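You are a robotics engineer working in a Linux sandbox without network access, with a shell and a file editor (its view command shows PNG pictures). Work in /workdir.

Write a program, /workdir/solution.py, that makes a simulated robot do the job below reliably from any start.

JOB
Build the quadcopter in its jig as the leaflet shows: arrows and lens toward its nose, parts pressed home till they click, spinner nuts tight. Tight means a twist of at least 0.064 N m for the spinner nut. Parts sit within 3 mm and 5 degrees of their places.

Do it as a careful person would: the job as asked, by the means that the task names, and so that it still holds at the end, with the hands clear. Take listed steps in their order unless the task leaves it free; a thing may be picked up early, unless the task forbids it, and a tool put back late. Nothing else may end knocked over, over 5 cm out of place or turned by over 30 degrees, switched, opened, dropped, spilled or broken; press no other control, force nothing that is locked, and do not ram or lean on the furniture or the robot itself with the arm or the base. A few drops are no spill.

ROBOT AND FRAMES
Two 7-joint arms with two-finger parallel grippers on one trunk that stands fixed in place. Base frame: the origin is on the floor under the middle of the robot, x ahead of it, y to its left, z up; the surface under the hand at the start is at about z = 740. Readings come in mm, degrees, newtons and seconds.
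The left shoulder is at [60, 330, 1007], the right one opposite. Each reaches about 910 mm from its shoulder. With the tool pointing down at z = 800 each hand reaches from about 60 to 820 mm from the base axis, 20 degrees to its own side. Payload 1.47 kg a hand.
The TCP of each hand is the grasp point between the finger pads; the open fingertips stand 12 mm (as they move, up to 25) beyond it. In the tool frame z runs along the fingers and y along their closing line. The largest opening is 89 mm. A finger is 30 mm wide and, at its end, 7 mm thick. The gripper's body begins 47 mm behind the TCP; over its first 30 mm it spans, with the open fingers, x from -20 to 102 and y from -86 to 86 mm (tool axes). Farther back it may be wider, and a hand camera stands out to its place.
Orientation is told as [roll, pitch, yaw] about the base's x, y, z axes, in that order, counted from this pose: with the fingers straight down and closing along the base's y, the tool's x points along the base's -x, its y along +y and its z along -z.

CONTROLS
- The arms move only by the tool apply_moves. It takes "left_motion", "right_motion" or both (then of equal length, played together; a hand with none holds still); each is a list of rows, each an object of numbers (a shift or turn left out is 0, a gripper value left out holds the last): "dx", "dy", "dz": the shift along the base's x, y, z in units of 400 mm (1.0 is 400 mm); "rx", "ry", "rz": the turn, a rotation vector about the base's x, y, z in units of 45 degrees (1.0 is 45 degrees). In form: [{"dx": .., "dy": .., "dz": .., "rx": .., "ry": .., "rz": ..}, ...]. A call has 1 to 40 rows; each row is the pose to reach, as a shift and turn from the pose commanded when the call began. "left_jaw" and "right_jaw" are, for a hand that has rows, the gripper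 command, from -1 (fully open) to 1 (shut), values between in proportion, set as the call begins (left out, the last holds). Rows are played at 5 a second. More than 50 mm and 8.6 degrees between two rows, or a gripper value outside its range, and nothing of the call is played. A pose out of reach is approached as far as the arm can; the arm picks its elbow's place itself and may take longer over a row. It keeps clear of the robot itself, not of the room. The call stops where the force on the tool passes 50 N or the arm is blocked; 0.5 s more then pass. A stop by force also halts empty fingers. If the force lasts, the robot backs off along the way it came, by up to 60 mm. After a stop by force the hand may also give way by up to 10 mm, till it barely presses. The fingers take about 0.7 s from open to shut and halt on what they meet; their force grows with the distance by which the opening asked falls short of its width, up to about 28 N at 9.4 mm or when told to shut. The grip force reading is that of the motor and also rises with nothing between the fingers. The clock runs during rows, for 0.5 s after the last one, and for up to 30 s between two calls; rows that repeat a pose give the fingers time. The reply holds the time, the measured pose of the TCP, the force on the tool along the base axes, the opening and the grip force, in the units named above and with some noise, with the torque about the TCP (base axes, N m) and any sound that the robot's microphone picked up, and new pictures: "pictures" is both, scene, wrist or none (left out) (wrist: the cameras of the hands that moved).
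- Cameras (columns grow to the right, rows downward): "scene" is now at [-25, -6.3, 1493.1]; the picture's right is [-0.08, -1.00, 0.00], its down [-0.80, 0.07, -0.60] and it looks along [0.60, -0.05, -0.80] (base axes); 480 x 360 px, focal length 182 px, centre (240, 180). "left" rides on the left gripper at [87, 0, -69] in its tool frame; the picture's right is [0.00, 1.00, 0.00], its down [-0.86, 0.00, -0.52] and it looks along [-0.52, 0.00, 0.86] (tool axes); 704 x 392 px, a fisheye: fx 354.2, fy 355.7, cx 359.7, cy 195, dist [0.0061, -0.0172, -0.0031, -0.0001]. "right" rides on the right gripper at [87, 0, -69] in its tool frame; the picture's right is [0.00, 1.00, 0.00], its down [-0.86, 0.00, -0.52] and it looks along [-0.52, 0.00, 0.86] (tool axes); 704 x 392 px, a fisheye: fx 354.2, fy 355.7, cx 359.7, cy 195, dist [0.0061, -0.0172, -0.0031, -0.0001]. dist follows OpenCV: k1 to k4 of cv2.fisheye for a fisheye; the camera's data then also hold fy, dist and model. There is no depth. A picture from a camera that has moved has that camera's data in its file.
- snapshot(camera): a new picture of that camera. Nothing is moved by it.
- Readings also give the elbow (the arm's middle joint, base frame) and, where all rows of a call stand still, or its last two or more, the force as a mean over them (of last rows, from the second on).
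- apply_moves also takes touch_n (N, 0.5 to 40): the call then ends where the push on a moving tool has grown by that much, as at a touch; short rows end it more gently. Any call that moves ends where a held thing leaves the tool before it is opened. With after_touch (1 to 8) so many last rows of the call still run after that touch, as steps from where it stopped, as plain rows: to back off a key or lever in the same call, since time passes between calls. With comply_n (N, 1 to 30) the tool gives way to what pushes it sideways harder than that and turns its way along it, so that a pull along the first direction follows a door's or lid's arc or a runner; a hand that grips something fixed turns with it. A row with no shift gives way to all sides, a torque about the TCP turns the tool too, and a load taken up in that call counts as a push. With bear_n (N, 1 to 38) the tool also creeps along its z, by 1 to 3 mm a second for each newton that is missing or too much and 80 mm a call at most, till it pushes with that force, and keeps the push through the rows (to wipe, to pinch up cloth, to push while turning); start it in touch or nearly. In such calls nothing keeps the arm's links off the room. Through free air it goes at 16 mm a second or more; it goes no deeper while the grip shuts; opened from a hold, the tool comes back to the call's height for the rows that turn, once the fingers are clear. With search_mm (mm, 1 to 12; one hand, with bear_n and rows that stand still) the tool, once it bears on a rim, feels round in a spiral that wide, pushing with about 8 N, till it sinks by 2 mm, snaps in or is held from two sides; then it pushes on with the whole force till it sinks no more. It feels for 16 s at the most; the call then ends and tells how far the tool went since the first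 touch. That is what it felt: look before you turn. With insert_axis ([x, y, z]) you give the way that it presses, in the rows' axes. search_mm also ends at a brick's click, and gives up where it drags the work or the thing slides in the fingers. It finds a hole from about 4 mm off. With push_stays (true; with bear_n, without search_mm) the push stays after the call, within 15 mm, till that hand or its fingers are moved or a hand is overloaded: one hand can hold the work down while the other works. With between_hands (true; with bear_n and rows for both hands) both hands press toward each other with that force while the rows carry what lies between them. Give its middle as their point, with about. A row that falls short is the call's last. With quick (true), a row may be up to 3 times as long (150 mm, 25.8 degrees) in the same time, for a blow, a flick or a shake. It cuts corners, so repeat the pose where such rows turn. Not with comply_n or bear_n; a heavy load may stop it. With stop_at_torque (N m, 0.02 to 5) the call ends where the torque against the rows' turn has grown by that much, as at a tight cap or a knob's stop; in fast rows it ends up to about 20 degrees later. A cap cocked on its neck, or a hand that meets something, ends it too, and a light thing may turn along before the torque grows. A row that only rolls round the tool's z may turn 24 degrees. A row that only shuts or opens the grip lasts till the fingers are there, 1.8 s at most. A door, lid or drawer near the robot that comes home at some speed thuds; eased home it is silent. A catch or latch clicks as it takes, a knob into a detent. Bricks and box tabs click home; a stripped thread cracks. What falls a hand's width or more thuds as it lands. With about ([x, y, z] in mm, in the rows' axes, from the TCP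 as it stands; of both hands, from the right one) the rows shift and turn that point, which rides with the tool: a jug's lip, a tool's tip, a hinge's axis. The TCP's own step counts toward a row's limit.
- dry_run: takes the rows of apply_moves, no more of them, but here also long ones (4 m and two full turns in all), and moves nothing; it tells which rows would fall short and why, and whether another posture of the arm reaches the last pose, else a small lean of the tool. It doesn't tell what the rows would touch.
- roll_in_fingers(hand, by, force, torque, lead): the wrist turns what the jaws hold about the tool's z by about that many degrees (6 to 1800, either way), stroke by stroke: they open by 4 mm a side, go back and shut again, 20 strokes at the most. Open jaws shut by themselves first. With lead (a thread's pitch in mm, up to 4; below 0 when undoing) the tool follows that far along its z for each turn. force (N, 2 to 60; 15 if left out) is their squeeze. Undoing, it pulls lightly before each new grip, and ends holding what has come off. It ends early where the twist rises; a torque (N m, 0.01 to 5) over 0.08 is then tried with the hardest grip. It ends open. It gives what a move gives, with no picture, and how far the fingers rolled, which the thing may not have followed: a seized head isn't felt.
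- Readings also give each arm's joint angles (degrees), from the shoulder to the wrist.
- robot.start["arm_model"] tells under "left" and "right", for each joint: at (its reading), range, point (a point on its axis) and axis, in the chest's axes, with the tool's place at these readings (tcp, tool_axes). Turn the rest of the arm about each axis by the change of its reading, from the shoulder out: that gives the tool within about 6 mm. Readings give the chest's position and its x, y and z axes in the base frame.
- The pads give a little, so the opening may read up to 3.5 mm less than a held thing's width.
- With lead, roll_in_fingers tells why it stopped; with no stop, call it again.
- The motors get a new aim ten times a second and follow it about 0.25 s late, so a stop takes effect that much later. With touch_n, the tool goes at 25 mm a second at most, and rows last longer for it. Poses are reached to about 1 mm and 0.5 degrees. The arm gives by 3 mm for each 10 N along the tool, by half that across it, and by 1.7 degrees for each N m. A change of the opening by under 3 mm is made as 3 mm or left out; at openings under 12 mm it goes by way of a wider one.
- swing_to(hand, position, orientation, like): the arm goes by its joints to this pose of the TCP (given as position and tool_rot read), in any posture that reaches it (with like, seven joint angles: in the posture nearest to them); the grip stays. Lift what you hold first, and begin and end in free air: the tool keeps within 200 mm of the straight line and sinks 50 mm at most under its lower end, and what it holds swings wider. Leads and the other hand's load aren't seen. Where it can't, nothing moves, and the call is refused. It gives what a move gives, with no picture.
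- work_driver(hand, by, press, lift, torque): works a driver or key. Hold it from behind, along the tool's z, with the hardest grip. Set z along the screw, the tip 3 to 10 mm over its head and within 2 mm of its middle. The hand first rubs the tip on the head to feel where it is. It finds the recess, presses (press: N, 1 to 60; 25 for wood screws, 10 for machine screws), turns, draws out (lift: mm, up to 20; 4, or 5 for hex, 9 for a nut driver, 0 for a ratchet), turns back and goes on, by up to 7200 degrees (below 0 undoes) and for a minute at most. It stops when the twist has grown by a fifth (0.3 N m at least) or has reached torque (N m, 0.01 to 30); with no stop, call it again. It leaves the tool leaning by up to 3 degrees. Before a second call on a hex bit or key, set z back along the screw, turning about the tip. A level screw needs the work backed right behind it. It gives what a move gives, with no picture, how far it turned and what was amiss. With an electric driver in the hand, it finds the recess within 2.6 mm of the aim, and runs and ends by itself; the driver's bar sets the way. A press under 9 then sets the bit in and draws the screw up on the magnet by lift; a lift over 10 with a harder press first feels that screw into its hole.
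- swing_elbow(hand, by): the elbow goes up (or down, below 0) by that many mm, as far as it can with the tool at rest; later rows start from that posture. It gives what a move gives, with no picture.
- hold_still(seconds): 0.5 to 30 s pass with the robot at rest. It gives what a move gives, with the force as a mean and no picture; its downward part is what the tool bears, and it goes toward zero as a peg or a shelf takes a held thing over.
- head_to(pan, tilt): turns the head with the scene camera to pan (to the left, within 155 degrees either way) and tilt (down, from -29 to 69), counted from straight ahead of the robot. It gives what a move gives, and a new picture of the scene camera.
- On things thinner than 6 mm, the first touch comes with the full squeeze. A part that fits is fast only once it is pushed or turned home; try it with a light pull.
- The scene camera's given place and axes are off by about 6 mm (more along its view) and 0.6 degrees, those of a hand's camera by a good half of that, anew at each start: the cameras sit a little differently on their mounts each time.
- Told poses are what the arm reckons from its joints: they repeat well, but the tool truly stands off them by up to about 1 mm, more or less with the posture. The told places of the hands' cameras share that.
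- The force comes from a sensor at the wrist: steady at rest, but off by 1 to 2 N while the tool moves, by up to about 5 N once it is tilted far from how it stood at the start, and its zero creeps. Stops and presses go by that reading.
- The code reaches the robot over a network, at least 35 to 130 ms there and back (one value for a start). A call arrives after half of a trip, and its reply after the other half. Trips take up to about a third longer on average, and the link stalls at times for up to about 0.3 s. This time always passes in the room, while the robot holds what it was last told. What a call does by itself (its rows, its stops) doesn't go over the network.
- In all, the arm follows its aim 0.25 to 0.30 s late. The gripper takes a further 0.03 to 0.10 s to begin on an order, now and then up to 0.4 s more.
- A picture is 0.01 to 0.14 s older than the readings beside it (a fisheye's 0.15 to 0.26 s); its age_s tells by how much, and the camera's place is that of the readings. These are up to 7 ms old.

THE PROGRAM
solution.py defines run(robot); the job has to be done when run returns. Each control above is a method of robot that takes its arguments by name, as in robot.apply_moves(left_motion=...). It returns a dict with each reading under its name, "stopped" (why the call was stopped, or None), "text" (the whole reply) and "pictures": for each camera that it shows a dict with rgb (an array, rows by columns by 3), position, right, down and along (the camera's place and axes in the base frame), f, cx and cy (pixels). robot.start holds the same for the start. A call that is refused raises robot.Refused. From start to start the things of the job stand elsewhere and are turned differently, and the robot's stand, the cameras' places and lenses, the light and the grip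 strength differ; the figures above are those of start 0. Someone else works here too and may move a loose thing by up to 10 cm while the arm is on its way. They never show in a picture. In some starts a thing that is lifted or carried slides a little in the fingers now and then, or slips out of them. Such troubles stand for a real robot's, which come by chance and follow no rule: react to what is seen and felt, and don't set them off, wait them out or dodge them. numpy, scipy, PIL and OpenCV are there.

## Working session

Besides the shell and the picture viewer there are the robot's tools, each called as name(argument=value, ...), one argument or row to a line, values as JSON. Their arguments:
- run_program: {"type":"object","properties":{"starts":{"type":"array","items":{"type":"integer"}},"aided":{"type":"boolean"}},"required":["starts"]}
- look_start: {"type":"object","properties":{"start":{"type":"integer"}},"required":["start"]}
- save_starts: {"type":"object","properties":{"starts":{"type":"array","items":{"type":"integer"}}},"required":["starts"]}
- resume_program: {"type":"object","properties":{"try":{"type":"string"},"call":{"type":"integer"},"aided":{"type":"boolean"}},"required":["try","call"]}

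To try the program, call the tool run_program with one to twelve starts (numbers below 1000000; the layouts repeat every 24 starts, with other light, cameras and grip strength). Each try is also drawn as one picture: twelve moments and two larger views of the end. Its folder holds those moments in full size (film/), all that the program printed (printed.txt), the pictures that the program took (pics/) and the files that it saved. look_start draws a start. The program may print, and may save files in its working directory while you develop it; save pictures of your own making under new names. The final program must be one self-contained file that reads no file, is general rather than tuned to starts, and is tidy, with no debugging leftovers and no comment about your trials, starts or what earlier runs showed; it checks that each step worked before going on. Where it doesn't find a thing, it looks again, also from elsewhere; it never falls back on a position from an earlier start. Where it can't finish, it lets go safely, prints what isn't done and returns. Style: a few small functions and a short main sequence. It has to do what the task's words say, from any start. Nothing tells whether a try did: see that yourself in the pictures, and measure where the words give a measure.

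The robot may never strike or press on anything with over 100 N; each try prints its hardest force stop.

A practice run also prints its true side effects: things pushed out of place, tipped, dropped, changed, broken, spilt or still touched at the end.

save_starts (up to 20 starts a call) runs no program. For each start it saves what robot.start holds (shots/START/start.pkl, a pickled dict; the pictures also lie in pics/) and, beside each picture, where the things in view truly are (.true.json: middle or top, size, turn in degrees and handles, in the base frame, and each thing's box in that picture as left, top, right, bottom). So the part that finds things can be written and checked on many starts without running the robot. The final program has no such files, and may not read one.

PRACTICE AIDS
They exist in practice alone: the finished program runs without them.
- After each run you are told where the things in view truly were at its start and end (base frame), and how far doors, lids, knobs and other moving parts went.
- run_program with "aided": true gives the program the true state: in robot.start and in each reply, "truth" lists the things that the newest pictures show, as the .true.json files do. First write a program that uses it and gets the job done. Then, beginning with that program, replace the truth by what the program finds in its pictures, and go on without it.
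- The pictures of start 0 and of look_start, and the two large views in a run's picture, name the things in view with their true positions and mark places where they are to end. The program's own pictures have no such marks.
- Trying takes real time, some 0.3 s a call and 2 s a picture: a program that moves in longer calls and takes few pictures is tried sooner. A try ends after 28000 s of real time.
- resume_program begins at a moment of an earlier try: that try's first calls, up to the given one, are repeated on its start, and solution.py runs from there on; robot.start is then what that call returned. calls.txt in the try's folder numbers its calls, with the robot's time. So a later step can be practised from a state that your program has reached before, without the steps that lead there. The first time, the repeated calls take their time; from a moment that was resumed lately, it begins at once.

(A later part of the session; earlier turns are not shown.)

```bash
cd /workdir; cat src/10_geometry.py src/20_shapes.py src/25_parts.py src/30_arm.py
```

```text
"""Builds the quadcopter in its jig, step by step as its leaflet shows.

Parts are found by fitting their shapes to the pictures of the hand cameras. Each one is picked up,
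set down and taken again until it is upright and within reach, then fitted, pressed home and checked.
Lengths are in mm and angles in degrees. A pose is a 4 x 4 matrix.
"""
from collections import Counter, namedtuple
from contextlib import suppress
from copy import copy
from functools import cache, cached_property
from itertools import chain, pairwise, product

import cv2
import numpy as np
from scipy import ndimage
from scipy.spatial import ConvexHull, cKDTree
from scipy.spatial.transform import Rotation

TABLE = 740.0
UP = np.array([0.0, 0.0, 1.0])
LEVEL = np.eye(4)


# ---------------------------------------------------------------- poses

def dot(u, v):
    return (u * v).sum(-1, keepdims=True)


def unit(v):
    return v / (np.sqrt(dot(v, v)) + 1e-12)


def shift(x=0.0, y=0.0, z=0.0):
    pose = np.eye(4)
    pose[:3, 3] = x, y, z
    return pose


def turn(x=0.0, y=0.0, z=0.0):
    """The pose that turns by this rotation vector."""
    pose = np.eye(4)
    pose[:3, :3] = cv2.Rodrigues(np.radians([x, y, z]))[0]
    return pose


def raised(pose, by):
    return shift(z=by) @ pose


def inverse(pose):
    return np.linalg.inv(pose)


def carry(pose, points):
    return np.asarray(points) @ pose[:3, :3].T + pose[:3, 3]


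def turn_between(a, b):
    """The rotation vector, in base axes, that takes pose a to pose b."""
    return Rotation.from_matrix(b[:3, :3] @ a[:3, :3].T).as_rotvec(degrees=True)


def angle(u, v):
    return np.degrees(np.arccos(np.clip(unit(u) @ unit(v), -1, 1)))


def distance(a, b):
    return np.linalg.norm(a[:3, 3] - b[:3, 3])


def twist(a, b):
    return np.linalg.norm(turn_between(a, b))


def alike(poses, pose):
    """Which of the poses are turned within some 20 degrees of this one."""
    return (poses[:, :3, :3] * pose[:3, :3]).sum((1, 2)) > 2.88


def righted(pose):
    """Where something comes to rest that is let go at this pose: upright, unless it lies on its side or is upright already."""
    axis, tilt = unit(np.cross(pose[:3, 2], UP)), angle(pose[:3, 2], UP)
    return shift(*pose[:2, 3], TABLE) @ turn(*axis * tilt) @ shift(*-pose[:3, 3]) @ pose if 10 < tilt < 50 else pose


def lean(poses):
    """How far tools lean from pointing straight down."""
    return np.degrees(np.arccos(np.clip(-poses[..., 2, 2], -1, 1)))


def heading(v):
    return np.degrees(np.arctan2(v[1], v[0]))


DOWN = turn(y=180)


def pose_of(position, orientation):
    pose = shift(*position)
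    pose[:3, :3] = Rotation.from_euler("xyz", orientation, degrees=True).as_matrix()
    return pose @ DOWN


def orientation_of(pose):
    return Rotation.from_matrix((pose @ DOWN)[:3, :3]).as_euler("xyz", degrees=True)


# ---------------------------------------------------------------- shapes

def box(x, y, z):
    """The corners of a box. Each argument is a span, or a size that is centred on zero."""
    return np.array(list(product(*[(-s / 2, s / 2) if np.isscalar(s) else s for s in (x, y, z)])), float)


def lathe(*profile, x=0.0, y=0.0, sides=24):
    """The corners of a round body, from pairs of radius and height."""
    around = np.arange(sides) * 2 * np.pi / sides
    return np.array([(x + r * np.cos(a), y + r * np.sin(a), z) for r, z in profile for a in around])


def rod(radius, z0, z1, **where):
    return lathe((radius, z0), (radius, z1), **where)


def film(z):
    """The span of a mark that is painted on a face at this height."""
    return z - 0.2, z + 0.2


def along(a, b, pitch):
    n = max(1, round(np.linalg.norm(b - a) / pitch))
    return a + (b - a) * ((np.arange(n) + 0.5) / n)[:, None]


class Solid:
    """A convex body of one colour. One without a colour only hides things and stands in the way."""

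    def __init__(self, colour, corners):
        self.colour, self.hull = colour, ConvexHull(corners)
        self.corners = corners[self.hull.vertices]
        self.planes = np.unique(self.hull.equations.round(6), axis=0)
        self.middle = (corners.min(0) + corners.max(0)) / 2
        self.radius = np.linalg.norm(corners - self.middle, axis=1).max()
        self.painted = self.hull.volume < 0.21 * self.hull.area

    def edges(self, pitch):
        """Points along the edges, each with its tangent, the normals of its two faces and the way inward."""
        hull = self.hull
        for i, (corners, others) in enumerate(zip(hull.simplices, hull.neighbors)):
            for k, j in enumerate(others):
                n, m = hull.equations[i, :3], hull.equations[j, :3]
                if j > i and n @ m < 0.9999:
                    a, b = hull.points[np.delete(corners, k)]
                    if np.linalg.norm(b - a) > 0.5:
                        yield from ((p, unit(b - a), n, m, unit(self.middle - p)) for p in along(a, b, pitch))

    def skin(self, pitch):
        """Points spread evenly over the surface, each with its normal."""
        a, b, c = self.hull.points[self.hull.simplices].transpose(1, 0, 2)
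        area = np.cumsum(np.linalg.norm(np.cross(b - a, c - a), axis=1) / 2)
        k = np.arange(max(8, int(area[-1] / pitch ** 2))) + 0.5
        face = np.searchsorted(area, k / len(k) * area[-1])
        u, v = np.sqrt(k * 0.7549 % 1)[:, None], (k * 0.5698 % 1)[:, None]
        return np.stack([a[face] * (1 - u) + b[face] * u * (1 - v) + c[face] * u * v, self.hull.equations[face, :3]], 1)

    def hides(self, eye, points):
        """Which of the points lie behind or within this body, seen from the eye."""
        ray, to = points - eye, self.middle - eye
        hidden = (ray @ to) ** 2 > (to @ to - self.radius ** 2) * (ray * ray).sum(1)
        if hidden.any():
            rate = ray[hidden] @ self.planes[:, :3].T + 1e-9
            cut = -(self.planes[:, :3] @ eye + self.planes[:, 3] + 0.1) / rate
            hidden[hidden] = np.where(rate < 0, cut, 0).max(1) < np.where(rate > 0, np.minimum(cut, 1), 1).min(1)
        return hidden

    def depth(self, points):
        """How far within this body the points lie; below zero outside it."""
        return -(points @ self.planes[:, :3].T + self.planes[:, 3]).max(1)


class Shape:
    """A set of convex bodies, sampled to be compared with pictures and with the gripper."""

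    def __init__(self, *bodies, pitch=1.5):
        self.solids = [Solid(*body) for body in bodies]
        self.corners = np.vstack([solid.corners for solid in self.solids])
        self.middle = (self.corners.min(0) + self.corners.max(0)) / 2
        self.radius = np.linalg.norm(self.corners - self.middle, axis=1).max()
        self.edges, self.edge_colours, self.painted = self.bare([np.array(list(s.edges(pitch))) for s in self.solids])
        self.skin, self.skin_colours, self.marks = self.bare([solid.skin(1.5 * pitch) for solid in self.solids])
        self.surface = np.vstack([self.edges[:, 0], self.skin[:, 0]])

    def bare(self, samples):
        """Those samples of the bodies that no other body covers, with their colours and whether they are paint."""
        owner = np.repeat(np.arange(len(samples)), [len(rows) for rows in samples])
        rows = np.concatenate(samples)
        bare = np.all([(owner == k) | (solid.depth(rows[:, 0]) < 0.01) for k, solid in enumerate(self.solids)], 0)
        colours = np.array([COLOURS.index(solid.colour) if solid.colour else -1 for solid in self.solids])
        return rows[bare], colours[owner[bare]], np.array([solid.painted for solid in self.solids])[owner[bare]]

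    def hides(self, eye, points):
        return np.any([solid.hides(eye, points) for solid in self.solids], 0)

    def outline(self, eye):
        """The edges that show from the eye: points, tangents, ways inward, colours, and whether the colour ends."""
        points, tangents, n, m, inward = self.edges.transpose(1, 0, 2)
        sight = unit(eye - points)
        a, b, sharp = dot(sight, n)[:, 0], dot(sight, m)[:, 0], dot(n, m) < 0.6
        shows = ((a * b < 0) | (sharp[:, 0] & (a > 0.15) & (b > 0.15))) & (self.edge_colours >= 0)
        shows[shows] = ~self.hides(eye, points[shows])
        tangents = np.where(sharp, tangents, unit(np.cross(n + m, sight)))
        return [rows[shows] for rows in (points, tangents, inward, self.edge_colours, (a * b < 0) | self.painted)]

    def faces(self, eye):
        """The points of the skin that show from the eye, their normals, colours, and whether they belong to a mark."""
        points, normals = self.skin.transpose(1, 0, 2)
        shows = (dot(unit(eye - points), normals)[:, 0] > 0.3) & (self.skin_colours >= 0)
        shows[shows] = ~self.hides(eye, points[shows])
        return [rows[shows] for rows in (points, normals, self.skin_colours, self.marks)]


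# ---------------------------------------------------------------- the kit

# Hue, its tolerance and the least saturation, in a picture that is balanced on the table's colour.
HUES = {"red": (3, 9, 0.22), "orange": (22, 8, 0.25), "yellow": (47, 12, 0.14), "green": (130, 20, 0.12),
        "teal": (187, 14, 0.1), "blue": (221, 14, 0.14), "purple": (258, 16, 0.1), "pink": (318, 24, 0.1),
        "wood": (30, 22, 0.05)}
COLOURS = [*HUES, "black", "grey", "white", "silver", "chrome", "ribbed", "bold", "glint"]
QUARTERS = list(product((1, -1), (1, -1)))


def arrow(x, z, size=1.0):
    head = np.array([(x + size * a, size * b, c) for a, b in ((13, 0), (4.5, 7), (4.5, -7)) for c in film(z)])
    return ("white", head), ("white", box((x - 3.5 * size, x + 4.5 * size), 5.6 * size, film(z)))


def board(colour):
    holes = [("black", rod(2.1, *film(z), x=15.25 * i, y=15.25 * j, sides=10)) for i, j in QUARTERS for z in (0, 8)]
    return Shape((colour, box(39.7, 39.7, (0, 8))), *arrow(0.4, 8), *holes)


def propeller(colour, pitch):
    oval = lathe(*[(np.sin(a), np.cos(a)) for a in np.linspace(0.2, np.pi - 0.2, 9)], sides=8)[:, ::-1] * (21, 6.8, 0.9)
    blades = [(colour, carry(turn(z=side) @ shift(24.2, 0, 4) @ turn(x=pitch), oval)) for side in (0, 180)]
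    return Shape((colour, rod(6.5, 0, 8)), *[(None, rod(2.8, *film(z), sides=10)) for z in (0, 8)], *blades)


def frame_bodies():
    yield "grey", box(127, 50, (23, 28))
    for x, size, colour in ((50, (24, 24), "orange"), (-50, (27, 23), "grey")):
        yield colour, box((x - size[0] / 2, x + size[0] / 2), size[1], (27.5, 33))
        yield None, box((x - size[0] / 2 + 2, x + size[0] / 2 - 2), size[1] - 4, film(33))
    for i, j in QUARTERS:
        yield "grey", carry(shift(20 * i, 18 * j) @ turn(z=heading((46 * i, 56 * j))), box((0, 62), 13, (23, 27.8)))
        yield "orange" if i > 0 else "grey", rod(15.7, 23, 34, x=66 * i, y=74 * j)
        yield None, rod(12.3, *film(34), x=66 * i, y=74 * j)
        yield "red", rod(3.5, 27.5, 53.5, x=32 * i, y=20 * j, sides=12)
        yield None, rod(2, 53, 61, x=32 * i, y=20 * j, sides=6)
        yield None, rod(1.6, 27.5, 50.5, x=15.25 * i, y=15.25 * j, sides=6)


FRAME = Shape(*frame_bodies(), pitch=2.5)
JIG = Shape((None, box(176, 192, (0, 10))), pitch=3)
RACK = Shape(("wood", box(260, 80, (0, 6))), (None, rod(8.5, 5, 17, x=-109, y=-20, sides=12)),
             *[(None, rod(r, 5, z, x=x, sides=8)) for x in (109, 59, 9, -41) for r, z in ((4.5, 16), (2, 21))],
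             pitch=2.5)
MOTOR = Shape(("blue", rod(11.9, 7.5, 18.1)), ("black", rod(11.7, 0, 6.7)), (None, rod(11.2, 6, 20)),
              ("silver", rod(2.3, 19.5, 36, sides=12)))
RECEIVER = Shape(("purple", box(21.6, 17.5, (0, 17.8))), ("white", box(4.5, 9, film(17.8))))
CAMERA = Shape(("white", box(18.8, 18.8, (0, 20.8))), ("black", carry(shift(z=12.5) @ turn(y=90), rod(6, 9, 17.5))))
DECK = Shape(("orange", box(134, 50, (0, 5))), *arrow(56, 5, 0.75),
             *[("black", rod(2.6, *film(z), x=12 + 32 * i, y=20 * j, sides=10)) for i, j in QUARTERS for z in (0, 5)],
             (None, box((-13, 50), 33, (4.5, 9.3))), (None, rod(13.7, 4.5, 9.4, x=-30, sides=12)),
             (None, rod(7, 4.5, 11, x=-55.5, sides=12)), pitch=2.5)
ANTENNA = Shape(("red", lathe((2.8, 40), (8, 44), (8, 56), (6, 58))), ("black", rod(2, 15.5, 41, sides=12)),
                ("yellow", rod(4.9, 0, 15.8)))
PUCK = Shape(("grey", rod(11, 0, 15.7)), ("wood", rod(7.2, *film(15.7))))
BATTERY = Shape(("yellow", box(57.5, 27.6, (0, 21.6))),
                *[("black", box(x, 27.2, film(21.6))) for x in ((-28.5, -23.4), (23.4, 28.5))], pitch=2)
NUT = Shape(("ribbed", rod(7.8, 0, 11.5)), ("black", rod(2.5, *film(0), sides=10)),
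            ("chrome", lathe(*[(7 * np.cos(a), 11.3 + 7.7 * np.sin(a)) for a in np.linspace(0, 1.35, 5)], sides=16)),
            pitch=1.2)

UPRIGHT, LYING, ON_SIDE, OVER = LEVEL, turn(y=90), turn(x=90), turn(y=180)
ONE_WAY, TWO_WAYS, ROUND = [LEVEL], [LEVEL, turn(z=180)], [turn(z=a) for a in range(0, 360, 10)]

# shape: the first body of it is the one to look for. twins: the turns that leave it the same.
# pinches: the ways to grip it, each as the closing axis and the box between the pads.
# entry: how far above its seat it meets the seat's rim or pins. clicks: whether a catch holds it there.
# supplied: the ways in which it may be laid out, each as a tilt and the height of what it lies on.
# tilts: those in which it rests on the table, the most upright first. rocking: tilts and heights from which it falls upright.
Kind = namedtuple("Kind", "name shape twins pinches entry clicks supplied tilts rocking",
                  defaults=(True, [(UPRIGHT, 0)], [UPRIGHT, LYING, ON_SIDE, OVER], []))
BOARD_PINCHES = [("y", box(30, 39.7, (1, 7))), ("x", box(39.7, 30, (1, 7)))]
PROPELLER_PINCHES = [("y", box(0, 13, (1, 7))), ("z", box(9, 12, (0, 8))),
                     ("y", box((22, 26), 13, (2.3, 5.7))), ("z", box((26, 30), 8, (2, 6)))]
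ON_RACK = [(UPRIGHT, 6), (UPRIGHT, 16), (ON_SIDE, 6), (UPRIGHT, 0)]
ROCKING = [(turn(y=a), 0) for a in (14, -14, 22, -22)]
TOPPLING = [(turn(x=a), 0.5) for a in (47, -47)]
KINDS = {kind.name: kind for kind in (
    Kind("motor", MOTOR, ROUND, [("y", box(0, 24, (1, 18))), ("z", box(2, 2, (0, 36)))], 6,
         supplied=[(LYING, 0)], tilts=[UPRIGHT, LYING], rocking=ROCKING),
    Kind("speed controller", board("red"), ONE_WAY, BOARD_PINCHES, 19.5, clicks=False),
    Kind("flight controller", board("teal"), ONE_WAY, BOARD_PINCHES, 11.5),
    Kind("receiver", RECEIVER, TWO_WAYS,
         [("y", box(18, 17.5, (2, 16))), ("x", box(21.6, 14, (2, 16))), ("z", box(18, 14, (0, 17.8)))], 5),
    Kind("camera", CAMERA, ONE_WAY,
         [("y", box(16, 18.8, (2, 19))), ("z", box(16, 16, (0, 20.8))), ("x", box((-9.4, 17.5), 6, (9.5, 15.5)))], 5,
         tilts=[UPRIGHT, turn(y=-90), ON_SIDE, turn(x=-90), OVER]),
    Kind("deck", DECK, ONE_WAY, [("y", box(30, 50, (0.5, 4.5)))], 7.5, supplied=[(UPRIGHT, 10)], tilts=[UPRIGHT]),
    Kind("antenna", ANTENNA, ROUND, [("y", box(0, 16, (44, 56))), ("z", box(4, 4, (0, 58)))], 6,
         supplied=[(turn(y=86), 0)], tilts=[turn(y=86)]),
    Kind("puck", PUCK, ROUND, [("y", box(0, 22, (2, 14))), ("z", box(14, 14, (0, 15.7)))], 4.4,
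         tilts=[UPRIGHT, LYING, OVER], rocking=ROCKING),
    Kind("battery", BATTERY, TWO_WAYS,
         [("y", box(40, 27.6, (2, 20))), ("x", box(57.5, 22, (2, 20))), ("z", box(40, 22, (0, 21.6)))], 4.3,
         tilts=[UPRIGHT, ON_SIDE, OVER]),
    *[Kind(f"{colour} propeller", propeller(colour, pitch), TWO_WAYS, PROPELLER_PINCHES, 16, clicks=False,
           supplied=ON_RACK, tilts=[UPRIGHT, ON_SIDE], rocking=TOPPLING) for colour, pitch in (("pink", -15), ("green", 15))],
    Kind("nut", NUT, ROUND, [("y", box(0, 15.6, (1, 11))), ("z", box(2, 2, (0, 19)))], 4.5, clicks=False,
         supplied=[(LYING, 0)], tilts=[UPRIGHT, LYING], rocking=ROCKING),
)}

# The steps of the leaflet: for each, its parts with their seats in the frame's axes, whose x points to the nose.
# The seat of a nut is the place where its thread takes.
ARM_ENDS = [(66 * i, 74 * j) for i, j in QUARTERS]
LEAFLET = [
    [("motor", shift(x, y, 28)) for x, y in ARM_ENDS],
    [("speed controller", shift(0, 0, 31))],
    [("flight controller", shift(0, 0, 39))],
    [("receiver", shift(-50, 0, 28))],
    [("camera", shift(50, 0, 28))],
    [("deck", shift(-12, 0, 53.5))],
    [("puck", shift(-42, 0, 58.5))],
    [("antenna", shift(-67.5, 0, 58.5))],
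    [("battery", shift(6, 0, 58.5))],
    [("pink propeller" if x * y > 0 else "green propeller", shift(x, y, 48) @ turn(z=heading((x, y)) + 90))
     for x, y in ARM_ENDS],
    [("nut", shift(x, y, 59.5)) for x, y in ARM_ENDS],
]
SEATS = list(chain(*LEAFLET))


# ---------------------------------------------------------------- arms

SHOULDERS = {"left": np.array([60.0, 330.0, 1007.0]), "right": np.array([60.0, -330.0, 1007.0])}
UPPER_ARM, FOREARM, WRIST = (52.5, 293.0), (77.5, 342.5), (76.0, 246.8)
FULL_OPENING, STANDOFF = 89.0, 50
OUTWARD = turn(z=180) @ DOWN


class Setback(Exception):
    """A step did not work; the message says how."""


def joint_angles(side, poses):
    """The joint angles for tool poses, with the elbow straight up, and how much reach is left over."""
    x, z, target = poses[..., :3, 0], poses[..., :3, 2], poses[..., :3, 3] - SHOULDERS[side]
    upper, lower = np.hypot(*UPPER_ARM), np.hypot(*FOREARM)
    forearm = unit(target)
    for _ in range(12):
        across = unit(forearm - dot(forearm, z) * z)
        wrist = target - WRIST[1] * z - WRIST[0] * across
        span = np.sqrt(dot(wrist, wrist))
        pan, slope = np.arctan2(wrist[..., 1:2], wrist[..., :1]), np.arccos(wrist[..., 2:] / span)
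        bends = [np.arccos(np.clip((a * a + span * span - b * b) / (2 * a * span), -1, 1))
                 for a, b in ((upper, lower), (lower, upper))]
        first, second = slope - bends[0] - np.arctan2(*UPPER_ARM), slope + bends[1] + np.arctan2(*FOREARM)
        forearm = np.concatenate([np.sin(second) * np.cos(pan), np.sin(second) * np.sin(pan), np.cos(second)], -1)
    level = np.concatenate([-np.sin(pan), np.cos(pan), 0 * pan], -1)
    hinge, hand = unit(np.cross(forearm, z)), -1 if side == "left" else 1
    swivel = np.arctan2(dot(np.cross(level, hinge), forearm), dot(level, hinge))
    roll = np.arctan2(dot(np.cross(across, x), z), dot(across, x))
    angles = [hand * pan, first, 0 * pan, second - first, hand * swivel, np.arccos(dot(forearm, z)), hand * roll]
    return np.degrees(np.concatenate(angles, -1)), upper + lower - span[..., 0]


def strain(side, poses):
    """How near tool poses take the arm to its limits: 0 at ease, and infinite where they are out of reach."""
    angles, spare = joint_angles(side, poses)
    wrist = abs(angles[..., 4::2]).max(-1)
    nearness = np.clip([(30 - spare) / 24, (spare - 340) / 60, (40 - angles[..., 5]) / 28, (wrist - 90) / 72], 0, None)
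    return np.where(nearness.max(0) < 1, (nearness ** 2).sum(0), np.inf)


def tool_pose(side, angles):
    """The tool pose for joint angles with the elbow straight up."""
    pan, first, _, bend, swivel, wrist, roll = angles * (np.array([-1, 1, 1, 1, -1, 1, -1]) if side == "left" else 1)
    elbow = shift(*SHOULDERS[side]) @ turn(z=pan) @ turn(y=first) @ shift(UPPER_ARM[0], 0, UPPER_ARM[1])
    forearm = elbow @ turn(y=bend) @ shift(-FOREARM[0], 0, FOREARM[1]) @ turn(z=swivel)
    return forearm @ turn(y=wrist) @ shift(-WRIST[0], 0, WRIST[1]) @ turn(z=roll + 180)


def facing(side, point, tilt, roll):
    """The tool pose at a point that leans this far away from the shoulder and is rolled this far."""
    return shift(*point) @ turn(z=heading(point - SHOULDERS[side])) @ turn(y=-tilt) @ turn(z=roll) @ OUTWARD


def steps(a, b, pace):
    """Poses on the straight way from a to b, a row apart."""
    way, spin = b[:3, 3] - a[:3, 3], turn_between(a, b)
    n = int(max(distance(a, b) / pace, twist(a, b) / 8)) + 1
    return [shift(*a[:3, 3] + way * k / n) @ turn(*spin * k / n) @ shift(*-a[:3, 3]) @ a for k in range(1, n + 1)]


def fingertips(opening):
    """How far the fingertips stand beyond the TCP at this opening."""
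    return np.sqrt(55 ** 2 - ((opening - 18) / 2) ** 2) - 29.7


def camera_pose(picture):
    pose = shift(*picture["position"])
    pose[:3, :3] = Rotation.from_matrix(np.column_stack([picture[axis] for axis in ("right", "down", "along")])).as_matrix()
    return pose


def gripper_boxes(opening, shut=None):
    """Spans in tool axes of the boxes that hold the fingers, as they shut to a width, their links, body and camera."""
    shut = opening if shut is None else shut
    tip, inner, pad = max(fingertips(opening), fingertips(shut)), shut / 2, opening / 2
    finger = [(15.3, inner, pad + 7, tip - 17, tip), (15.3, inner, pad + 12.5, tip - 62, tip - 17),
              (16, min(inner + 5, 15), pad + 31, -50, tip - 42), (8, 30, 0.73 * pad + 54, -68, -30)]
    pair = [((-x, x), sorted((side * y0, side * y1)), (z0, z1)) for x, y0, y1, z0, z1 in finger for side in (1, -1)]
    return pair + [((-30, 30), (-54, 54), (-80, -44)), ((-38, 38), (-54, 54), (-260, -80)),
                   ((-57, 0), (-25, 25), (-120, -80)), ((30, 109), (-18, 18), (-125, -60))]


class Hand:
    """One arm with its gripper and camera."""

    def __init__(self, robot, side):
        self.robot, self.side = robot, side
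        self.aim, self.mount, self.cast, self.load, self.clicked = LEVEL, LEVEL, None, None, False
        self.note(robot.start)
        self.lens = inverse(self.pose) @ camera_pose(robot.start["pictures"][side])
        self.home = shift(*SHOULDERS[side]) @ shift(290) @ OUTWARD

    def note(self, reply):
        read = lambda name: np.array(reply[f"{self.side}_{name}"])
        self.pose = pose_of(read("position"), read("tool_rot"))
        self.opening, self.force, self.twist = float(read("grip_width")), read("ft_force"), read("moment")[2]
        self.reply, self.stopped = reply, reply["stopped"]
        self.clicked |= any(sound in str(reply.get("heard")) for sound in ("snap", "click"))
        if self.stopped or distance(self.pose, self.aim) > 3 or twist(self.pose, self.aim) > 2:
            self.aim = self.pose

    @property
    def holding(self):
        return self.load is not None and self.opening > max(self.load - 3.5, 0.3)

    @property
    def dropped(self):
        return self.load is not None and not self.holding

    def insist(self):
        if self.dropped:
            raise Setback("it slipped out of the fingers")
        if self.stopped:
            raise Setback(f"the {self.side} arm was stopped: {self.stopped}")

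    def play(self, poses, opening=None, **options):
        """One call of apply_moves through these poses."""
        rows = [np.r_[(pose[:3, 3] - self.aim[:3, 3]) / 400, turn_between(self.aim, pose) / 45] for pose in poses]
        options[self.side + "_motion"] = [dict(zip(("dx", "dy", "dz", "rx", "ry", "rz"), row.tolist())) for row in rows]
        if opening is not None:
            options[self.side + "_jaw"] = float(np.clip(1 - 2 * opening / FULL_OPENING, -1, 1))
        try:
            reply = self.robot.apply_moves(**options)
        except self.robot.Refused as refusal:
            raise Setback(f"a move was refused: {refusal}") from refusal
        self.aim = poses[-1]
        self.note(reply)

    def move(self, *goals, pace=40, rest=0, **options):
        """Moves through free air, by straight ways between the goals."""
        poses = [pose for a, b in zip((self.aim, *goals), goals) for pose in steps(a, b, pace)] + [goals[-1]] * rest
        for first in range(0, len(poses), 40):
            self.play(poses[first:first + 40], **options)
            self.insist()

    def swing(self, goal, angles=None):
        """Goes to the goal by the joints, into the posture with the elbow straight up."""
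        angles = joint_angles(self.side, goal)[0] if angles is None else angles
        try:
            reply = self.robot.swing_to(hand=self.side, position=goal[:3, 3].tolist(),
                                        orientation=orientation_of(goal).tolist(), like=angles.tolist())
        except self.robot.Refused:
            return self.move(goal)
        self.aim = goal
        self.note(reply)
        self.insist()

    def settle(self, goal):
        """Comes to rest at the goal, as exactly as the readings allow."""
        self.move(goal, pace=15, rest=2)
        for _ in range(3):
            miss = goal[:3, 3] - self.pose[:3, 3]
            if np.linalg.norm(miss) < 0.3:
                return
            self.move(shift(*miss) @ self.aim, rest=1)
        if distance(goal, self.pose) > 1.5:
            raise Setback(f"the {self.side} arm falls short of its aim")

    def grip(self, opening):
        self.load = None
        self.play([self.aim] * 3, opening=opening)

    def close_on(self, least, most):
        """Shuts the fingers, and tells whether they hold something of about this width."""
        self.play([self.aim] * 5, opening=0)
        self.load = max(least, self.opening)
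        return self.holding and self.opening < most + 2

    def withdraw(self, opening=None):
        """Opens the fingers this far, and draws them back along their length."""
        if opening:
            self.grip(opening)
        self.move(self.aim @ shift(z=-STANDOFF), pace=15)

    def feel(self, way, force=4):
        """Moves this way until the tool touches something, and tells whether it did."""
        self.play(steps(self.aim, shift(*way) @ self.aim, max(2, np.linalg.norm(way) / 39)), touch_n=force)
        return bool(self.stopped)

    def press(self, forces, zero, **options):
        """Bears straight down, harder and harder until something clicks, then eases off. Zero is the idle reading."""
        bear = lambda force, **how: self.play([self.aim] * 8, insert_axis=[0, 0, -1], bear_n=max(1, force + zero), **how)
        for force in forces:
            if not self.clicked:
                bear(force, **options or dict(comply_n=2))
        bear(1, comply_n=1)
        self.aim = self.pose

    def wring(self, end, opening, calls):
        """Turns what lies between the fingers by a quarter turn clockwise, in so many calls; returns the most twist felt."""
        rows = [end @ turn(z=a) for a in np.linspace(-90, 0, 9)]
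        self.play([self.aim] * 2 + rows[6::-2], opening=opening)
        idle, twists = self.twist, []
        for poses in np.array_split([rows[0]] * 3 + rows[1:], calls):
            self.play(poses, opening=0)
            self.insist()
            twists.append(self.twist - idle)
        return max(twists)

    def picture(self):
        self.play([self.aim] * 2, pictures="wrist")
        return self.reply["pictures"][self.side]

    def look(self):
        return View(self, self.picture(), self.opening)
```

```bash
cd /workdir; cat src/40_vision.py src/50_bench.py
```

```text
# ---------------------------------------------------------------- pictures

EDGE_MAPS = len(COLOURS)
BEARINGS = 12
CHROMA = np.float32([[1, 0], [-0.5, 0.866], [-0.5, -0.866]])
WARM = np.float32([0.8, 0.6])


def ramp(value, low, high):
    return np.clip((value - low) / (high - low), 0, 1)


def blur(image, sigma):
    return cv2.GaussianBlur(image, (0, 0), sigma)


def disc(size):
    return cv2.getStructuringElement(cv2.MORPH_ELLIPSE, (size, size))


def tint_of(rgb):
    """Colour without brightness, as two values whose angle is the hue."""
    return rgb @ CHROMA / (rgb.sum(-1, keepdims=True) + 6)


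def slopes(image):
    return [cv2.Sobel(image, cv2.CV_32F, *order, scale=1 / 8) for order in ((1, 0), (0, 1))]


def table_colour(rgb, cast):
    """For each pixel, the colour that the bare table has around it."""
    small = cv2.resize(rgb, None, fx=0.25, fy=0.25, interpolation=cv2.INTER_AREA)
    tint, steep = tint_of(small / cast), np.hypot(*slopes(np.log(small.sum(2) + 20)))
    plain = np.exp(-dot(tint, tint) / 0.05 ** 2 - (steep[..., None] / 0.06) ** 2) * (small.sum(2, keepdims=True) > 120)
    layers = np.dstack([small * plain, plain]).astype(np.float32)
    layers = blur(layers, 4) + 0.1 * blur(layers, 14) + 1e-3 * np.float32([*cast * np.median(small), 1])
    return cv2.resize(layers[..., :3] / layers[..., 3:], rgb.shape[1::-1])


def colour_maps(rgb):
    """How well each pixel matches each of the colours; the picture is given as a multiple of the table's."""
    tint, level = tint_of(blur(rgb, 0.7) * 120), rgb.mean(2)
    saturation, hue = cv2.cartToPolar(tint[..., 0], tint[..., 1], angleInDegrees=True)
    for middle, tolerance, least in HUES.values():
        match = ramp(abs((hue - middle + 180) % 360 - 180), 1.6 * tolerance, 0.6 * tolerance)
        yield match * ramp(saturation, 0.5 * least, 1.2 * least) * ramp(level, 0.08, 0.2)
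    cool = -tint @ WARM
    neutral = ramp(saturation, 0.24, 0.16) * ramp(abs(tint @ (WARM[::-1] * (1, -1))), 0.07, 0.035)
    yield ramp(level, 0.55, 0.35) * ramp(saturation * level, 0.11, 0.06)
    yield neutral * ramp(cool, 0.01, 0.06)
    yield neutral * ramp(cool + 0.12 * np.maximum(level - 1, 0), 0, 0.05) * ramp(level, 0.4, 0.55)
    yield neutral * ramp(cool + 0.08 * abs(level - 0.9), 0, 0.04) * ramp(level, 0.3, 0.5)
    yield from [neutral * ramp(cool + 0.1 * np.maximum(level - 1, 0), 0.003, 0.035) * ramp(level, 0.3, 0.5)] * 2
    yield np.maximum(ramp(saturation, 0.14, 0.24), ramp(level, 0.35, 0.2))
    yield blur(cv2.dilate(ramp(level - blur(level, 3), 0.12, 0.25) * ramp(level, 1.05, 1.25), disc(11)), 1.5)


def edge_maps(rgb):
    """How strong an edge each pixel has, for each bearing of its normal."""
    gx, gy = slopes(np.dstack([np.log(rgb.mean(2) + 15), 2.5 * tint_of(blur(rgb, 0.7) + 8)]))
    xx, xy, yy = (blur(dot(a, b)[..., 0], 0.8) for a, b in ((gx, gx), (gx, gy), (gy, gy)))
    for a in np.arange(BEARINGS) * 2 * np.pi / BEARINGS:
        energy = np.maximum((xx - yy) * float(np.cos(a)) + 2 * xy * float(np.sin(a)) - 0.5 * (xx + yy), 0) * 2
        yield np.sqrt(energy) / (np.sqrt(xx + yy) + 0.035)


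class View:
    """A picture of a hand camera, with the means to compare it with shapes."""

    def __init__(self, hand, picture, opening):
        self.hand, self.picture, self.opening = hand, picture, opening
        self.told = camera_pose(picture)
        self.size = np.array(picture["rgb"].shape[1::-1])
        self.rgb = blur(picture["rgb"].astype(np.float32), 0.65)
        self.clear = np.zeros(self.size[::-1], np.uint8)
        cv2.circle(self.clear, (int(picture["cx"]), int(picture["cy"])), 345, 1, -1)
        self.clear[[0, -1]] = 0
        fingers = [box(*spans) for spans in gripper_boxes(opening)[:8]]
        self.clear = self.masked([(self.told @ inverse(hand.lens), corners) for corners in fingers])

    @property
    def camera(self):
        return self.told @ self.hand.mount

    @cached_property
    def maps(self):
        layers = chain(colour_maps(self.rgb / table_colour(self.rgb, self.hand.cast)), edge_maps(self.rgb))
        return np.array([(255 * layer).astype(np.uint8) for layer in layers]) * self.clear

    @cached_property
    def plain(self):
        """The pixels that are smooth and of the table's colour."""
        tint = tint_of(blur(self.rgb, 1.2) / self.hand.cast)
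        return (dot(tint, tint)[..., 0] < 0.09 ** 2) & (tint @ WARM > -0.035) & (self.maps[EDGE_MAPS:].max(0) < 110)

    def masked(self, bodies):
        """The mask of usable pixels, less those that show these bodies, each given as a pose and its corners."""
        mask = self.clear.copy()
        for pose, corners in bodies:
            cv2.fillConvexPoly(mask, cv2.convexHull(self.pixels(pose, corners).round().astype(np.int32)), 0)
        return np.minimum(self.clear, cv2.erode(mask | (1 - self.clear), np.ones((5, 5), np.uint8)))

    def without(self, things):
        """This view, blind where it shows one of the things."""
        view = copy(self)
        view.clear = self.masked([(thing.pose, solid.corners) for thing in things for solid in thing.shape.solids])
        view.maps, view.plain = self.maps, self.plain
        return view

    def bare(self):
        """The pixels that belong to a wide stretch of bare table."""
        stretches = ndimage.label(cv2.erode(self.plain * self.clear, disc(9)))[0]
        wide = (np.bincount(stretches.ravel())[stretches] > 6000) & (stretches > 0)
        return cv2.dilate(wide.astype(np.uint8), disc(11)) * self.clear

    def pixels(self, pose, points):
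        """Where the points of a thing at this pose lie in the picture."""
        lens = self.picture
        x, y, z = np.moveaxis(carry(inverse(self.camera) @ pose, points), -1, 0)
        off = np.hypot(x, y) + 1e-9
        a = np.minimum(np.arctan2(off, z), 1.4)
        scale = a * np.polyval([*lens["dist"][::-1], 1], a * a) / off
        return np.stack([lens["cx"] + lens["f"] * scale * x, lens["cy"] + lens["fy"] * scale * y], -1)

    def eye(self, pose):
        return (inverse(pose) @ self.camera)[:3, 3]

    def range_to(self, points):
        return np.linalg.norm(points - self.camera[:3, 3], axis=-1)

    def cells(self, pixels):
        return tuple(np.clip(pixels[..., k] + 0.5, 0, self.size[k] - 1).astype(np.int32) for k in (1, 0))

    def sample(self, mask, pixels):
        return mask[self.cells(pixels)]

    def read(self, maps, pixels):
        """The values of these maps at these pixels, from 0 to 1; zero where the view is blind."""
        cells = self.cells(pixels)
        return self.maps[(maps, *cells)] * self.clear[cells] / 255

    def shows(self, pose, points):
        return self.sample(self.clear, self.pixels(pose, points)) > 0

    def outline(self, shape, pose):
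        """The edges to expect: points, pixels, outward normals, colours, and whether the colour ends there."""
        rows = shape.outline(self.eye(pose))
        shown = self.shows(pose, rows[0])
        points, tangents, inward, colours, ends = (column[shown] for column in rows)
        pixels = self.pixels(pose, points)
        normals = unit(self.pixels(pose, points + 0.1 * tangents) - pixels)[:, ::-1] * (1, -1)
        normals *= np.where(dot(normals, self.pixels(pose, points + 0.1 * inward) - pixels) > 0, -1, 1)
        return points, pixels, normals, colours, ends

    def template(self, shape, pose):
        """What to expect of a shape here: pixels, the map to read at each and its weight; and the share that shows."""
        _, pixels, normals, colours, ends = self.outline(shape, pose)
        faces = shape.faces(self.eye(pose))
        shown = self.shows(pose, faces[0])
        if shown.sum() < 5 or ends.sum() < 5:
            return np.zeros((0, 2)), np.zeros(0, int), np.zeros(0), 0
        skin = self.mirror_terms if shape is NUT else self.paint_terms
        terms = [(pixels, edge_map(normals), 1 + ends, 0.5), (pixels + 3.5 * normals, colours, ends, -0.3),
                 *skin(shape, pose, *(column[shown] for column in faces))]
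        rows = [(at[share > 0], np.broadcast_to(maps, len(at))[share > 0], weight * share[share > 0] / max(share.sum(), 2))
                for at, maps, share, weight in terms]
        return *(np.concatenate(column) for column in zip(*rows)), shown.mean()

    def paint_terms(self, shape, pose, points, _, paint, marks):
        """What speaks for a painted skin: each of its colours, and marks that stand out from the ground colour."""
        pixels, ground = self.pixels(pose, points), COLOURS.index(shape.solids[0].colour)
        yield pixels, paint, np.bincount(paint)[paint] ** -0.5, 0.5
        for colour in set(paint[marks]) if ground in paint else []:
            yield pixels, ground, paint == ground, 0.2
            yield pixels, ground, marks & (paint == colour), -0.2

    def mirror_terms(self, _, pose, points, normals, paint, marks):
        """What speaks for a ribbed, polished skin: it is cool where it mirrors the ceiling, and nowhere bold."""
        pixels, sight = self.pixels(pose, points), unit(self.eye(pose) - points)
        rise, ribbed = (2 * dot(sight, normals) * normals - sight) @ pose[2, :3], paint == COLOURS.index("ribbed")
        axis = np.diff(self.pixels(pose, [(0, 0, 0), (0, 0, 1)]), axis=0)
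        ceiling, table = ramp(rise, 0.1, 0.8) * ~marks, ramp(rise, 0, -0.4)
        yield pixels, COLOURS.index("chrome"), ceiling, 0.68 - 0.26 * np.average(ribbed, weights=ceiling + 1e-6)
        yield pixels, COLOURS.index("chrome"), table, -0.3 * table.mean() ** 0.5
        yield pixels, COLOURS.index("bold"), ~marks, -0.6
        yield pixels, COLOURS.index("glint"), ramp(rise, 0.8, 1) * ~marks * ~ribbed, 0.15
        for across, weight in ((axis[:, ::-1] * (1, -1), 0.6), (axis, -0.6)):
            yield pixels, edge_map(across), ribbed, weight * ribbed.mean()

    def edges(self, shape, pose, reach):
        """For points of the outline, the likeliest edge within reach: points, pixels found, normals and weights."""
        points, pixels, normals, colours, ends = self.outline(shape, pose)
        if len(points) < 8:
            return points, pixels, normals, np.zeros(len(points))
        offsets = np.arange(-2 * reach - 2, 2 * reach + 2.1, 0.5)
        line = pixels[:, None] + normals[:, None] * offsets[:, None]
        strip = sum(cv2.remap(self.rgb, np.float32(line + normals[:, None, ::-1] * (side, -side)), None,
                              cv2.INTER_CUBIC, borderMode=cv2.BORDER_REPLICATE) for side in (-1.3, 0, 1.3)) / 3
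        step = np.linalg.norm((strip[:, 2:] - strip[:, :-2]) @ np.c_[np.full(3, 0.33), 0.8 * CHROMA], axis=2)
        step /= strip.mean((1, 2))[:, None] + 15
        before, here, after, line, offsets = step[:, :-2], step[:, 1:-1], step[:, 2:], line[:, 2:-2], offsets[2:-2]
        inner, outer = (self.read(colours[:, None], line + side * normals[:, None]) for side in (-2.2, 2.2))
        merit = (here >= before) * (here > after) * here / (here + 0.05) * (0.25 + 0.75 * inner)
        merit *= np.where(ends[:, None], 1 - 0.6 * outer, 0.2 + 0.5 * outer) * self.sample(self.clear, line)
        best = np.arange(len(points)), (merit * np.exp(-(offsets / reach) ** 2 / 2)).argmax(1)
        finer = 0.25 * np.clip((before - after) / (before - 2 * here + after - 1e-6), -1, 1)[best]
        spacing = min(1, 150 / self.range_to(carry(pose, shape.middle)))
        return points, line[best] + normals * finer[:, None], normals, merit[best] * spacing


def edge_map(normals):
    return EDGE_MAPS + np.round(np.arctan2(normals[:, 1], normals[:, 0]) * BEARINGS / np.pi).astype(int) % BEARINGS


def nearest(views, point, count=3):
    """The views that show this point best."""
    merit = lambda view: view.shows(LEVEL, point + box(20, 20, 10)).mean() / view.range_to(point)
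    return [view for view in sorted(views, key=merit, reverse=True)[:count] if merit(view)]


# ---------------------------------------------------------------- fitting shapes to pictures

ON_TABLE = (6, 6, 1e-3, 1e-3, 1e-3, 12)
ANYHOW = (6, 6, 3, 6, 6, 12)


def likeness(views, shape, pose, offsets=np.zeros((1, 3))):
    """How well the views agree with the shape at this pose, for each offset of it: about 0 to 1."""
    middle = carry(pose, shape.middle)
    total, weight, closest = np.zeros(len(offsets)), 0, min([view.range_to(middle) for view in views], default=1)
    for view in views:
        pixels, layers, weights, share = view.template(shape, pose)
        share *= (closest / view.range_to(middle)) ** 2
        moved = view.pixels(LEVEL, middle + offsets) - view.pixels(LEVEL, middle)
        total += share * (view.read(layers, pixels + moved[:, None]) @ weights)
        weight += share
    return total / max(weight, 0.3)


def scan(views, shape, poses, reach, axes=np.eye(3)[:2]):
    """For each pose, the best place for the shape within reach along two axes: (likeness, pose), best first."""
    line = np.linspace(-reach, reach, 2 * int(min(8, np.ceil(reach / 1.2))) + 1)
    offsets = np.array(list(product(line, line))) @ axes
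    scores = [likeness(views, shape, pose, offsets) for pose in poses]
    return ranked((score.max(), shift(*offsets[score.argmax()]) @ pose) for score, pose in zip(scores, poses))


def ranked(fits):
    return sorted(fits, key=lambda fit: -fit[0])


def adjust(views, shape, place, spread, reaches=(4, 2.5, 1.5, 1, 1), starts=None):
    """The values for which place(values) best lays the shape's outline on edges; each stays within about its spread."""
    spread = np.array(spread, float)
    values = np.zeros(len(spread))
    for reach in reaches:
        found = [view.edges(shape, pose, reach) for view, pose in zip(views, starts or [place(values)] * len(views))]
        starts, weights = None, np.concatenate([rows[3] for rows in found])

        def misses(trial):
            pose = place(trial)
            return np.concatenate([dot(view.pixels(pose, points) - pixels, normals)[:, 0]
                                   for view, (points, pixels, normals, _) in zip(views, found)])

        miss = misses(values)
        slope = np.column_stack([(misses(values + 1e-3 * step) - miss) / 1e-3 for step in np.diag(spread)])
        change = np.zeros(len(spread))
        for width in (4 * reach, reach, 0.6 * reach, 0.6 * reach):
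            trust = weights / (1 + ((miss + slope @ change) / width) ** 2) / max(1, reach) ** 2
            change = -np.linalg.solve(slope.T * trust @ slope + np.eye(len(spread)), slope.T * trust @ miss + values / spread)
        values = values + change * spread
    return values


def nudge(pose, pivot, values, axes=LEVEL):
    """The pose shifted by the first three values and turned about a point of its own by the last three, in these axes."""
    about, basis = carry(pose, pivot), axes[:3, :3]
    return shift(*about + basis @ values[:3]) @ turn(*basis @ values[3:6]) @ shift(*-about) @ pose


def refine(views, shape, pose, spread=ON_TABLE, axes=LEVEL):
    place = lambda values: nudge(pose, shape.middle, values, axes)
    return place(adjust(views, shape, place, spread))


def climb(views, shape, pose):
    """The pose after tilting and lifting it, by ever smaller steps, wherever that makes it agree better."""
    ways = np.diag([0, 0, 0.3, 1, 1, 1])[1:]
    for size in (24, 16, 12, 8, 5):
        pose = scan(views, shape, [nudge(pose, shape.middle, size * way) for way in (*ways, *-ways[1:])], size / 3)[0][1]
    return pose


def best_fit(views, shape, poses, reach, spread=ON_TABLE, leaning=False):
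    """The pose near one of these that agrees best with the views, as (likeness, pose). It may lean if need be."""
    fits = []
    for _, rough in scan(views, shape, poses, reach)[:3] if views else []:
        near = scan(views, shape, [nudge(rough, shape.middle, (0, 0, 0, 0, 0, a)) for a in (-4, 0, 4)], 2.4)[0][1]
        fits.append((0, refine(views, shape, near, spread)))
        if leaning:
            fits.append((0.04, refine(views, shape, climb(views, shape, rough), ANYHOW)))
    return ranked([(likeness(views, shape, pose)[0] - doubt, pose) for doubt, pose in fits] + [(0, poses[0])])[0]


# ---------------------------------------------------------------- finding things on the table

PITCH = 3.0
GROUND = np.dstack(np.meshgrid(np.arange(270, 1000, PITCH), np.arange(-660, 600, PITCH), [TABLE], indexing="ij"))
CUBE = np.c_[np.zeros((24, 3)), Rotation.create_group("O").as_rotvec(degrees=True)]


class Thing:
    """Something whose shape and pose are known."""

    def __init__(self, shape, pose, kind=None):
        self.shape, self.pose, self.kind = shape, pose, kind
        self.views, self.attempts, self.seat = [], [], None
        self.tumbled = self.lost = self.loose = False

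    @property
    def middle(self):
        return carry(self.pose, self.shape.middle)

    @property
    def core(self):
        return carry(self.pose, self.shape.solids[0].middle)

    @property
    def points(self):
        return carry(self.pose, self.shape.surface)

    @property
    def rests(self):
        """The ways in which a part may lie: as it was supplied, or on any of its sides once it has been moved."""
        return list(product(self.kind.tilts, [0])) if self.tumbled else self.kind.supplied


def patches(views, colour, height, size):
    """The points at this height where the views show a patch of this colour and size, the clearest first."""
    points = GROUND + height * UP
    total, weight = np.zeros(points.shape[:2]), 1e-3
    for view in views:
        pixels = view.pixels(LEVEL, points)
        trust = view.sample(view.clear, pixels) * (300 / view.range_to(points)) ** 4
        total, weight = total + trust * view.read(COLOURS.index(colour), pixels), weight + trust
    contrast = blur(total / weight, size / PITCH) - blur(total / weight, 2.2 * size / PITCH)
    peaks = (contrast == ndimage.maximum_filter(contrast, int(2 * size / PITCH) + 5)) & (contrast > 0.2 * contrast.max())
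    return points[peaks][np.argsort(-contrast[peaks])]


def lying_about(shape, point, rests, twins=ONE_WAY):
    """Poses in which a shape may rest with its first body at this point, at all headings."""
    poses = []
    for tilt, height in rests:
        x, y, _ = point - carry(tilt, shape.solids[0].middle)
        pose = shift(x, y, TABLE + height - carry(tilt, shape.corners)[:, 2].min()) @ tilt
        circle = 360 / len(twins) if abs(tilt[2, 2]) > 0.9 else 360
        poses += [nudge(pose, shape.solids[0].middle, (0, 0, 0, 0, 0, a))
                  for a in np.arange(0, circle, np.clip(500 / shape.radius, 6, 15))]
    return poses


def find_frame(views):
    """The likeliest place of the frame, as (likeness, pose)."""
    return ranked([best_fit(nearest(views, point, 2), FRAME, lying_about(FRAME, point, [(UPRIGHT, 23)]), 24)
                   for point in patches(views, "grey", 28, 28)[:3]] + [(0, None)])[0]


def find_rack(views, frame):
    """The likeliest place of the propellers' rack, which lies along the frame, as (likeness, pose)."""
    about = [shift(*point - frame[:3, 3]) @ frame for point in patches(views, "wood", 0, 35)[:2]]
    trials = [shift(x) @ turn(z=a) for x in range(-120, 121, 30) for a in (-5, 0, 5)]
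    return ranked([best_fit(nearest(views, pose[:3, 3], 4), RACK, [pose @ trial for trial in trials], 16)
                   for pose in about] + [(0, None)])[0]


def calibrate(views, frames):
    """Corrects how each camera sits on its hand, so that all views agree on the frame; returns the frame's pose."""
    hands = list(frames)
    views = [view for view in views if view.shows(frames[view.hand], FRAME.corners).mean() > 0.5]
    starts = [best_fit([view], FRAME, [frames[view.hand]], 12, ANYHOW)[1] for view in views]

    def place(values):
        for hand, mount in zip(hands, values[6:].reshape(-1, 6)):
            hand.mount = shift(*mount[:3]) @ turn(*mount[3:])
        return nudge(frames[hands[0]], FRAME.middle, values)

    spread = [10, 10, 0.3, 0.05, 0.05, 3] + [5, 5, 5, 0.5, 0.5, 0.5] * len(hands)
    return place(adjust(views, FRAME, place, spread, (3, 2, 1.5, 1, 1, 1), starts))


def skyline(views):
    """The top of whatever stands on each spot of the table: the height from which bare table shows past it."""
    tops, bare = GROUND[::2, ::2].copy(), [view.bare() for view in views]
    rising = np.sum([view.shows(LEVEL, tops) for view in views], 0) > 1
    hidden = ~rising
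    for _ in range(28):
        above = tops[rising] + 5 * UP
        rising[rising] = ~np.any([view.sample(mask, view.pixels(LEVEL, above)) for view, mask in zip(views, bare)], 0)
        tops[rising] += 10 * UP
    # What hides the table all the way to its far end is a leaflet, and leans back from its foot.
    x, _, z = np.moveaxis(tops, 2, 0)
    run = np.logical_and.accumulate(((z > TABLE) | hidden)[::-1]).sum(0)
    depth = x - x.max() + 2 * PITCH * ndimage.median_filter(run, 21)
    z[depth > -30] = np.minimum(z, TABLE + 1.3 * np.maximum(depth, 0) + 15)[depth > -30]
    return tops[z > TABLE]


def gap(points, others):
    """For each point, how far it is from the nearest of the others, seen from above."""
    return cKDTree(others[:, :2]).query(points[..., :2])[0] if len(others) else np.full(points.shape[:-1], 1e3)


def resting_fit(views, kind, point, rests, reach):
    """The pose of a part that lies about this point in one of these ways, as (likeness, pose)."""
    views, poses = nearest(views, point), lying_about(kind.shape, point, rests, kind.twins)
    return best_fit(views, kind.shape, poses, reach, leaning=rests is ON_RACK)


def patch_centre(views, body, point):
    """The place in space, near this point, where all the views show the colour of a body."""
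    line = np.arange(-20 - body.radius, 20 + body.radius, PITCH)
    points = np.stack(np.meshgrid(point[0] + line, point[1] + line, TABLE + np.arange(-24, 100, PITCH), indexing="ij"), -1)
    seen = [np.maximum(view.read(COLOURS.index(body.colour), view.pixels(LEVEL, points)), 0.3 * ~view.shows(LEVEL, points))
            for view in views]
    merit = ndimage.gaussian_filter(np.min(seen, 0), 0.4 * body.radius / PITCH, mode="constant") * (points[..., 2] > TABLE + 3)
    return points.reshape(-1, 3)[merit.argmax()]


def loose_fit(views, kind, point):
    """The pose of a part that has come to rest anyhow about this point, as (likeness, pose)."""
    shape, core = kind.shape, kind.shape.solids[0].middle
    point = patch_centre(views, kind.shape.solids[0], point)
    spins = [turn(z=a) @ turn(y=b) @ turn(z=c) for a, b, c in product(range(0, 360, 24), range(15, 180, 30), range(0, 360, 45))
             if c < 360 / len(kind.twins)]
    poses = [pose for _, pose in scan(views, shape, [shift(*point) @ spin @ shift(*-core) for spin in spins], 2.4)[:4]]
    for _ in range(2):
        poses = [refine(views, shape, climb(views, shape, pose), ANYHOW) for pose in poses]
        score, best = ranked((likeness(views, shape, pose)[0], pose) for pose in poses)[0]
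        poses = [best, *[pose for _, pose in scan(views, shape, [nudge(best, core, way, best) for way in CUBE], 2.4)[:2]]]
    flat = [resting_fit(views, kind, point, list(product(kind.tilts, [height])), 6) for height in (0, 10)]
    return ranked([(score - 0.05, best), *flat])[0]


def openness(views, point, radius):
    """The share of bare table round about this point."""
    ring = point + rod(radius, -12, -12)
    seen = [view.sample(view.plain, view.pixels(LEVEL, ring))[view.shows(LEVEL, ring)] for view in nearest(views, point)]
    return np.concatenate(seen + [[0]]).mean()


def candidates(views, part, area):
    """The places in an area where a part may lie, as (likeness, point), the likeliest first."""
    kind, body = part.kind, part.shape.solids[0]
    spots = patches(views, body.colour, 12, np.clip(0.55 * body.radius, 6, 20))
    spots = spots[(np.clip(spots, area.min(0), area.max(0)) == spots)[:, :2].all(1)][:120]
    if body.colour in HUES:
        chosen = list(spots[:8])
    else:
        chosen = [spot for spot in spots if openness(views, spot, part.shape.radius + 14) > 0.62][:12]
    if part.tumbled:
        chosen += sorted(spots, key=lambda spot: np.linalg.norm(spot - part.middle))[:5]
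    reach = np.clip(part.shape.radius / 2, 7, 20)
    fits = [resting_fit(views, kind, np.array(spot), part.rests, reach) for spot in set(map(tuple, chosen))]
    return ranked((score, carry(pose, body.middle)) for score, pose in fits)
```

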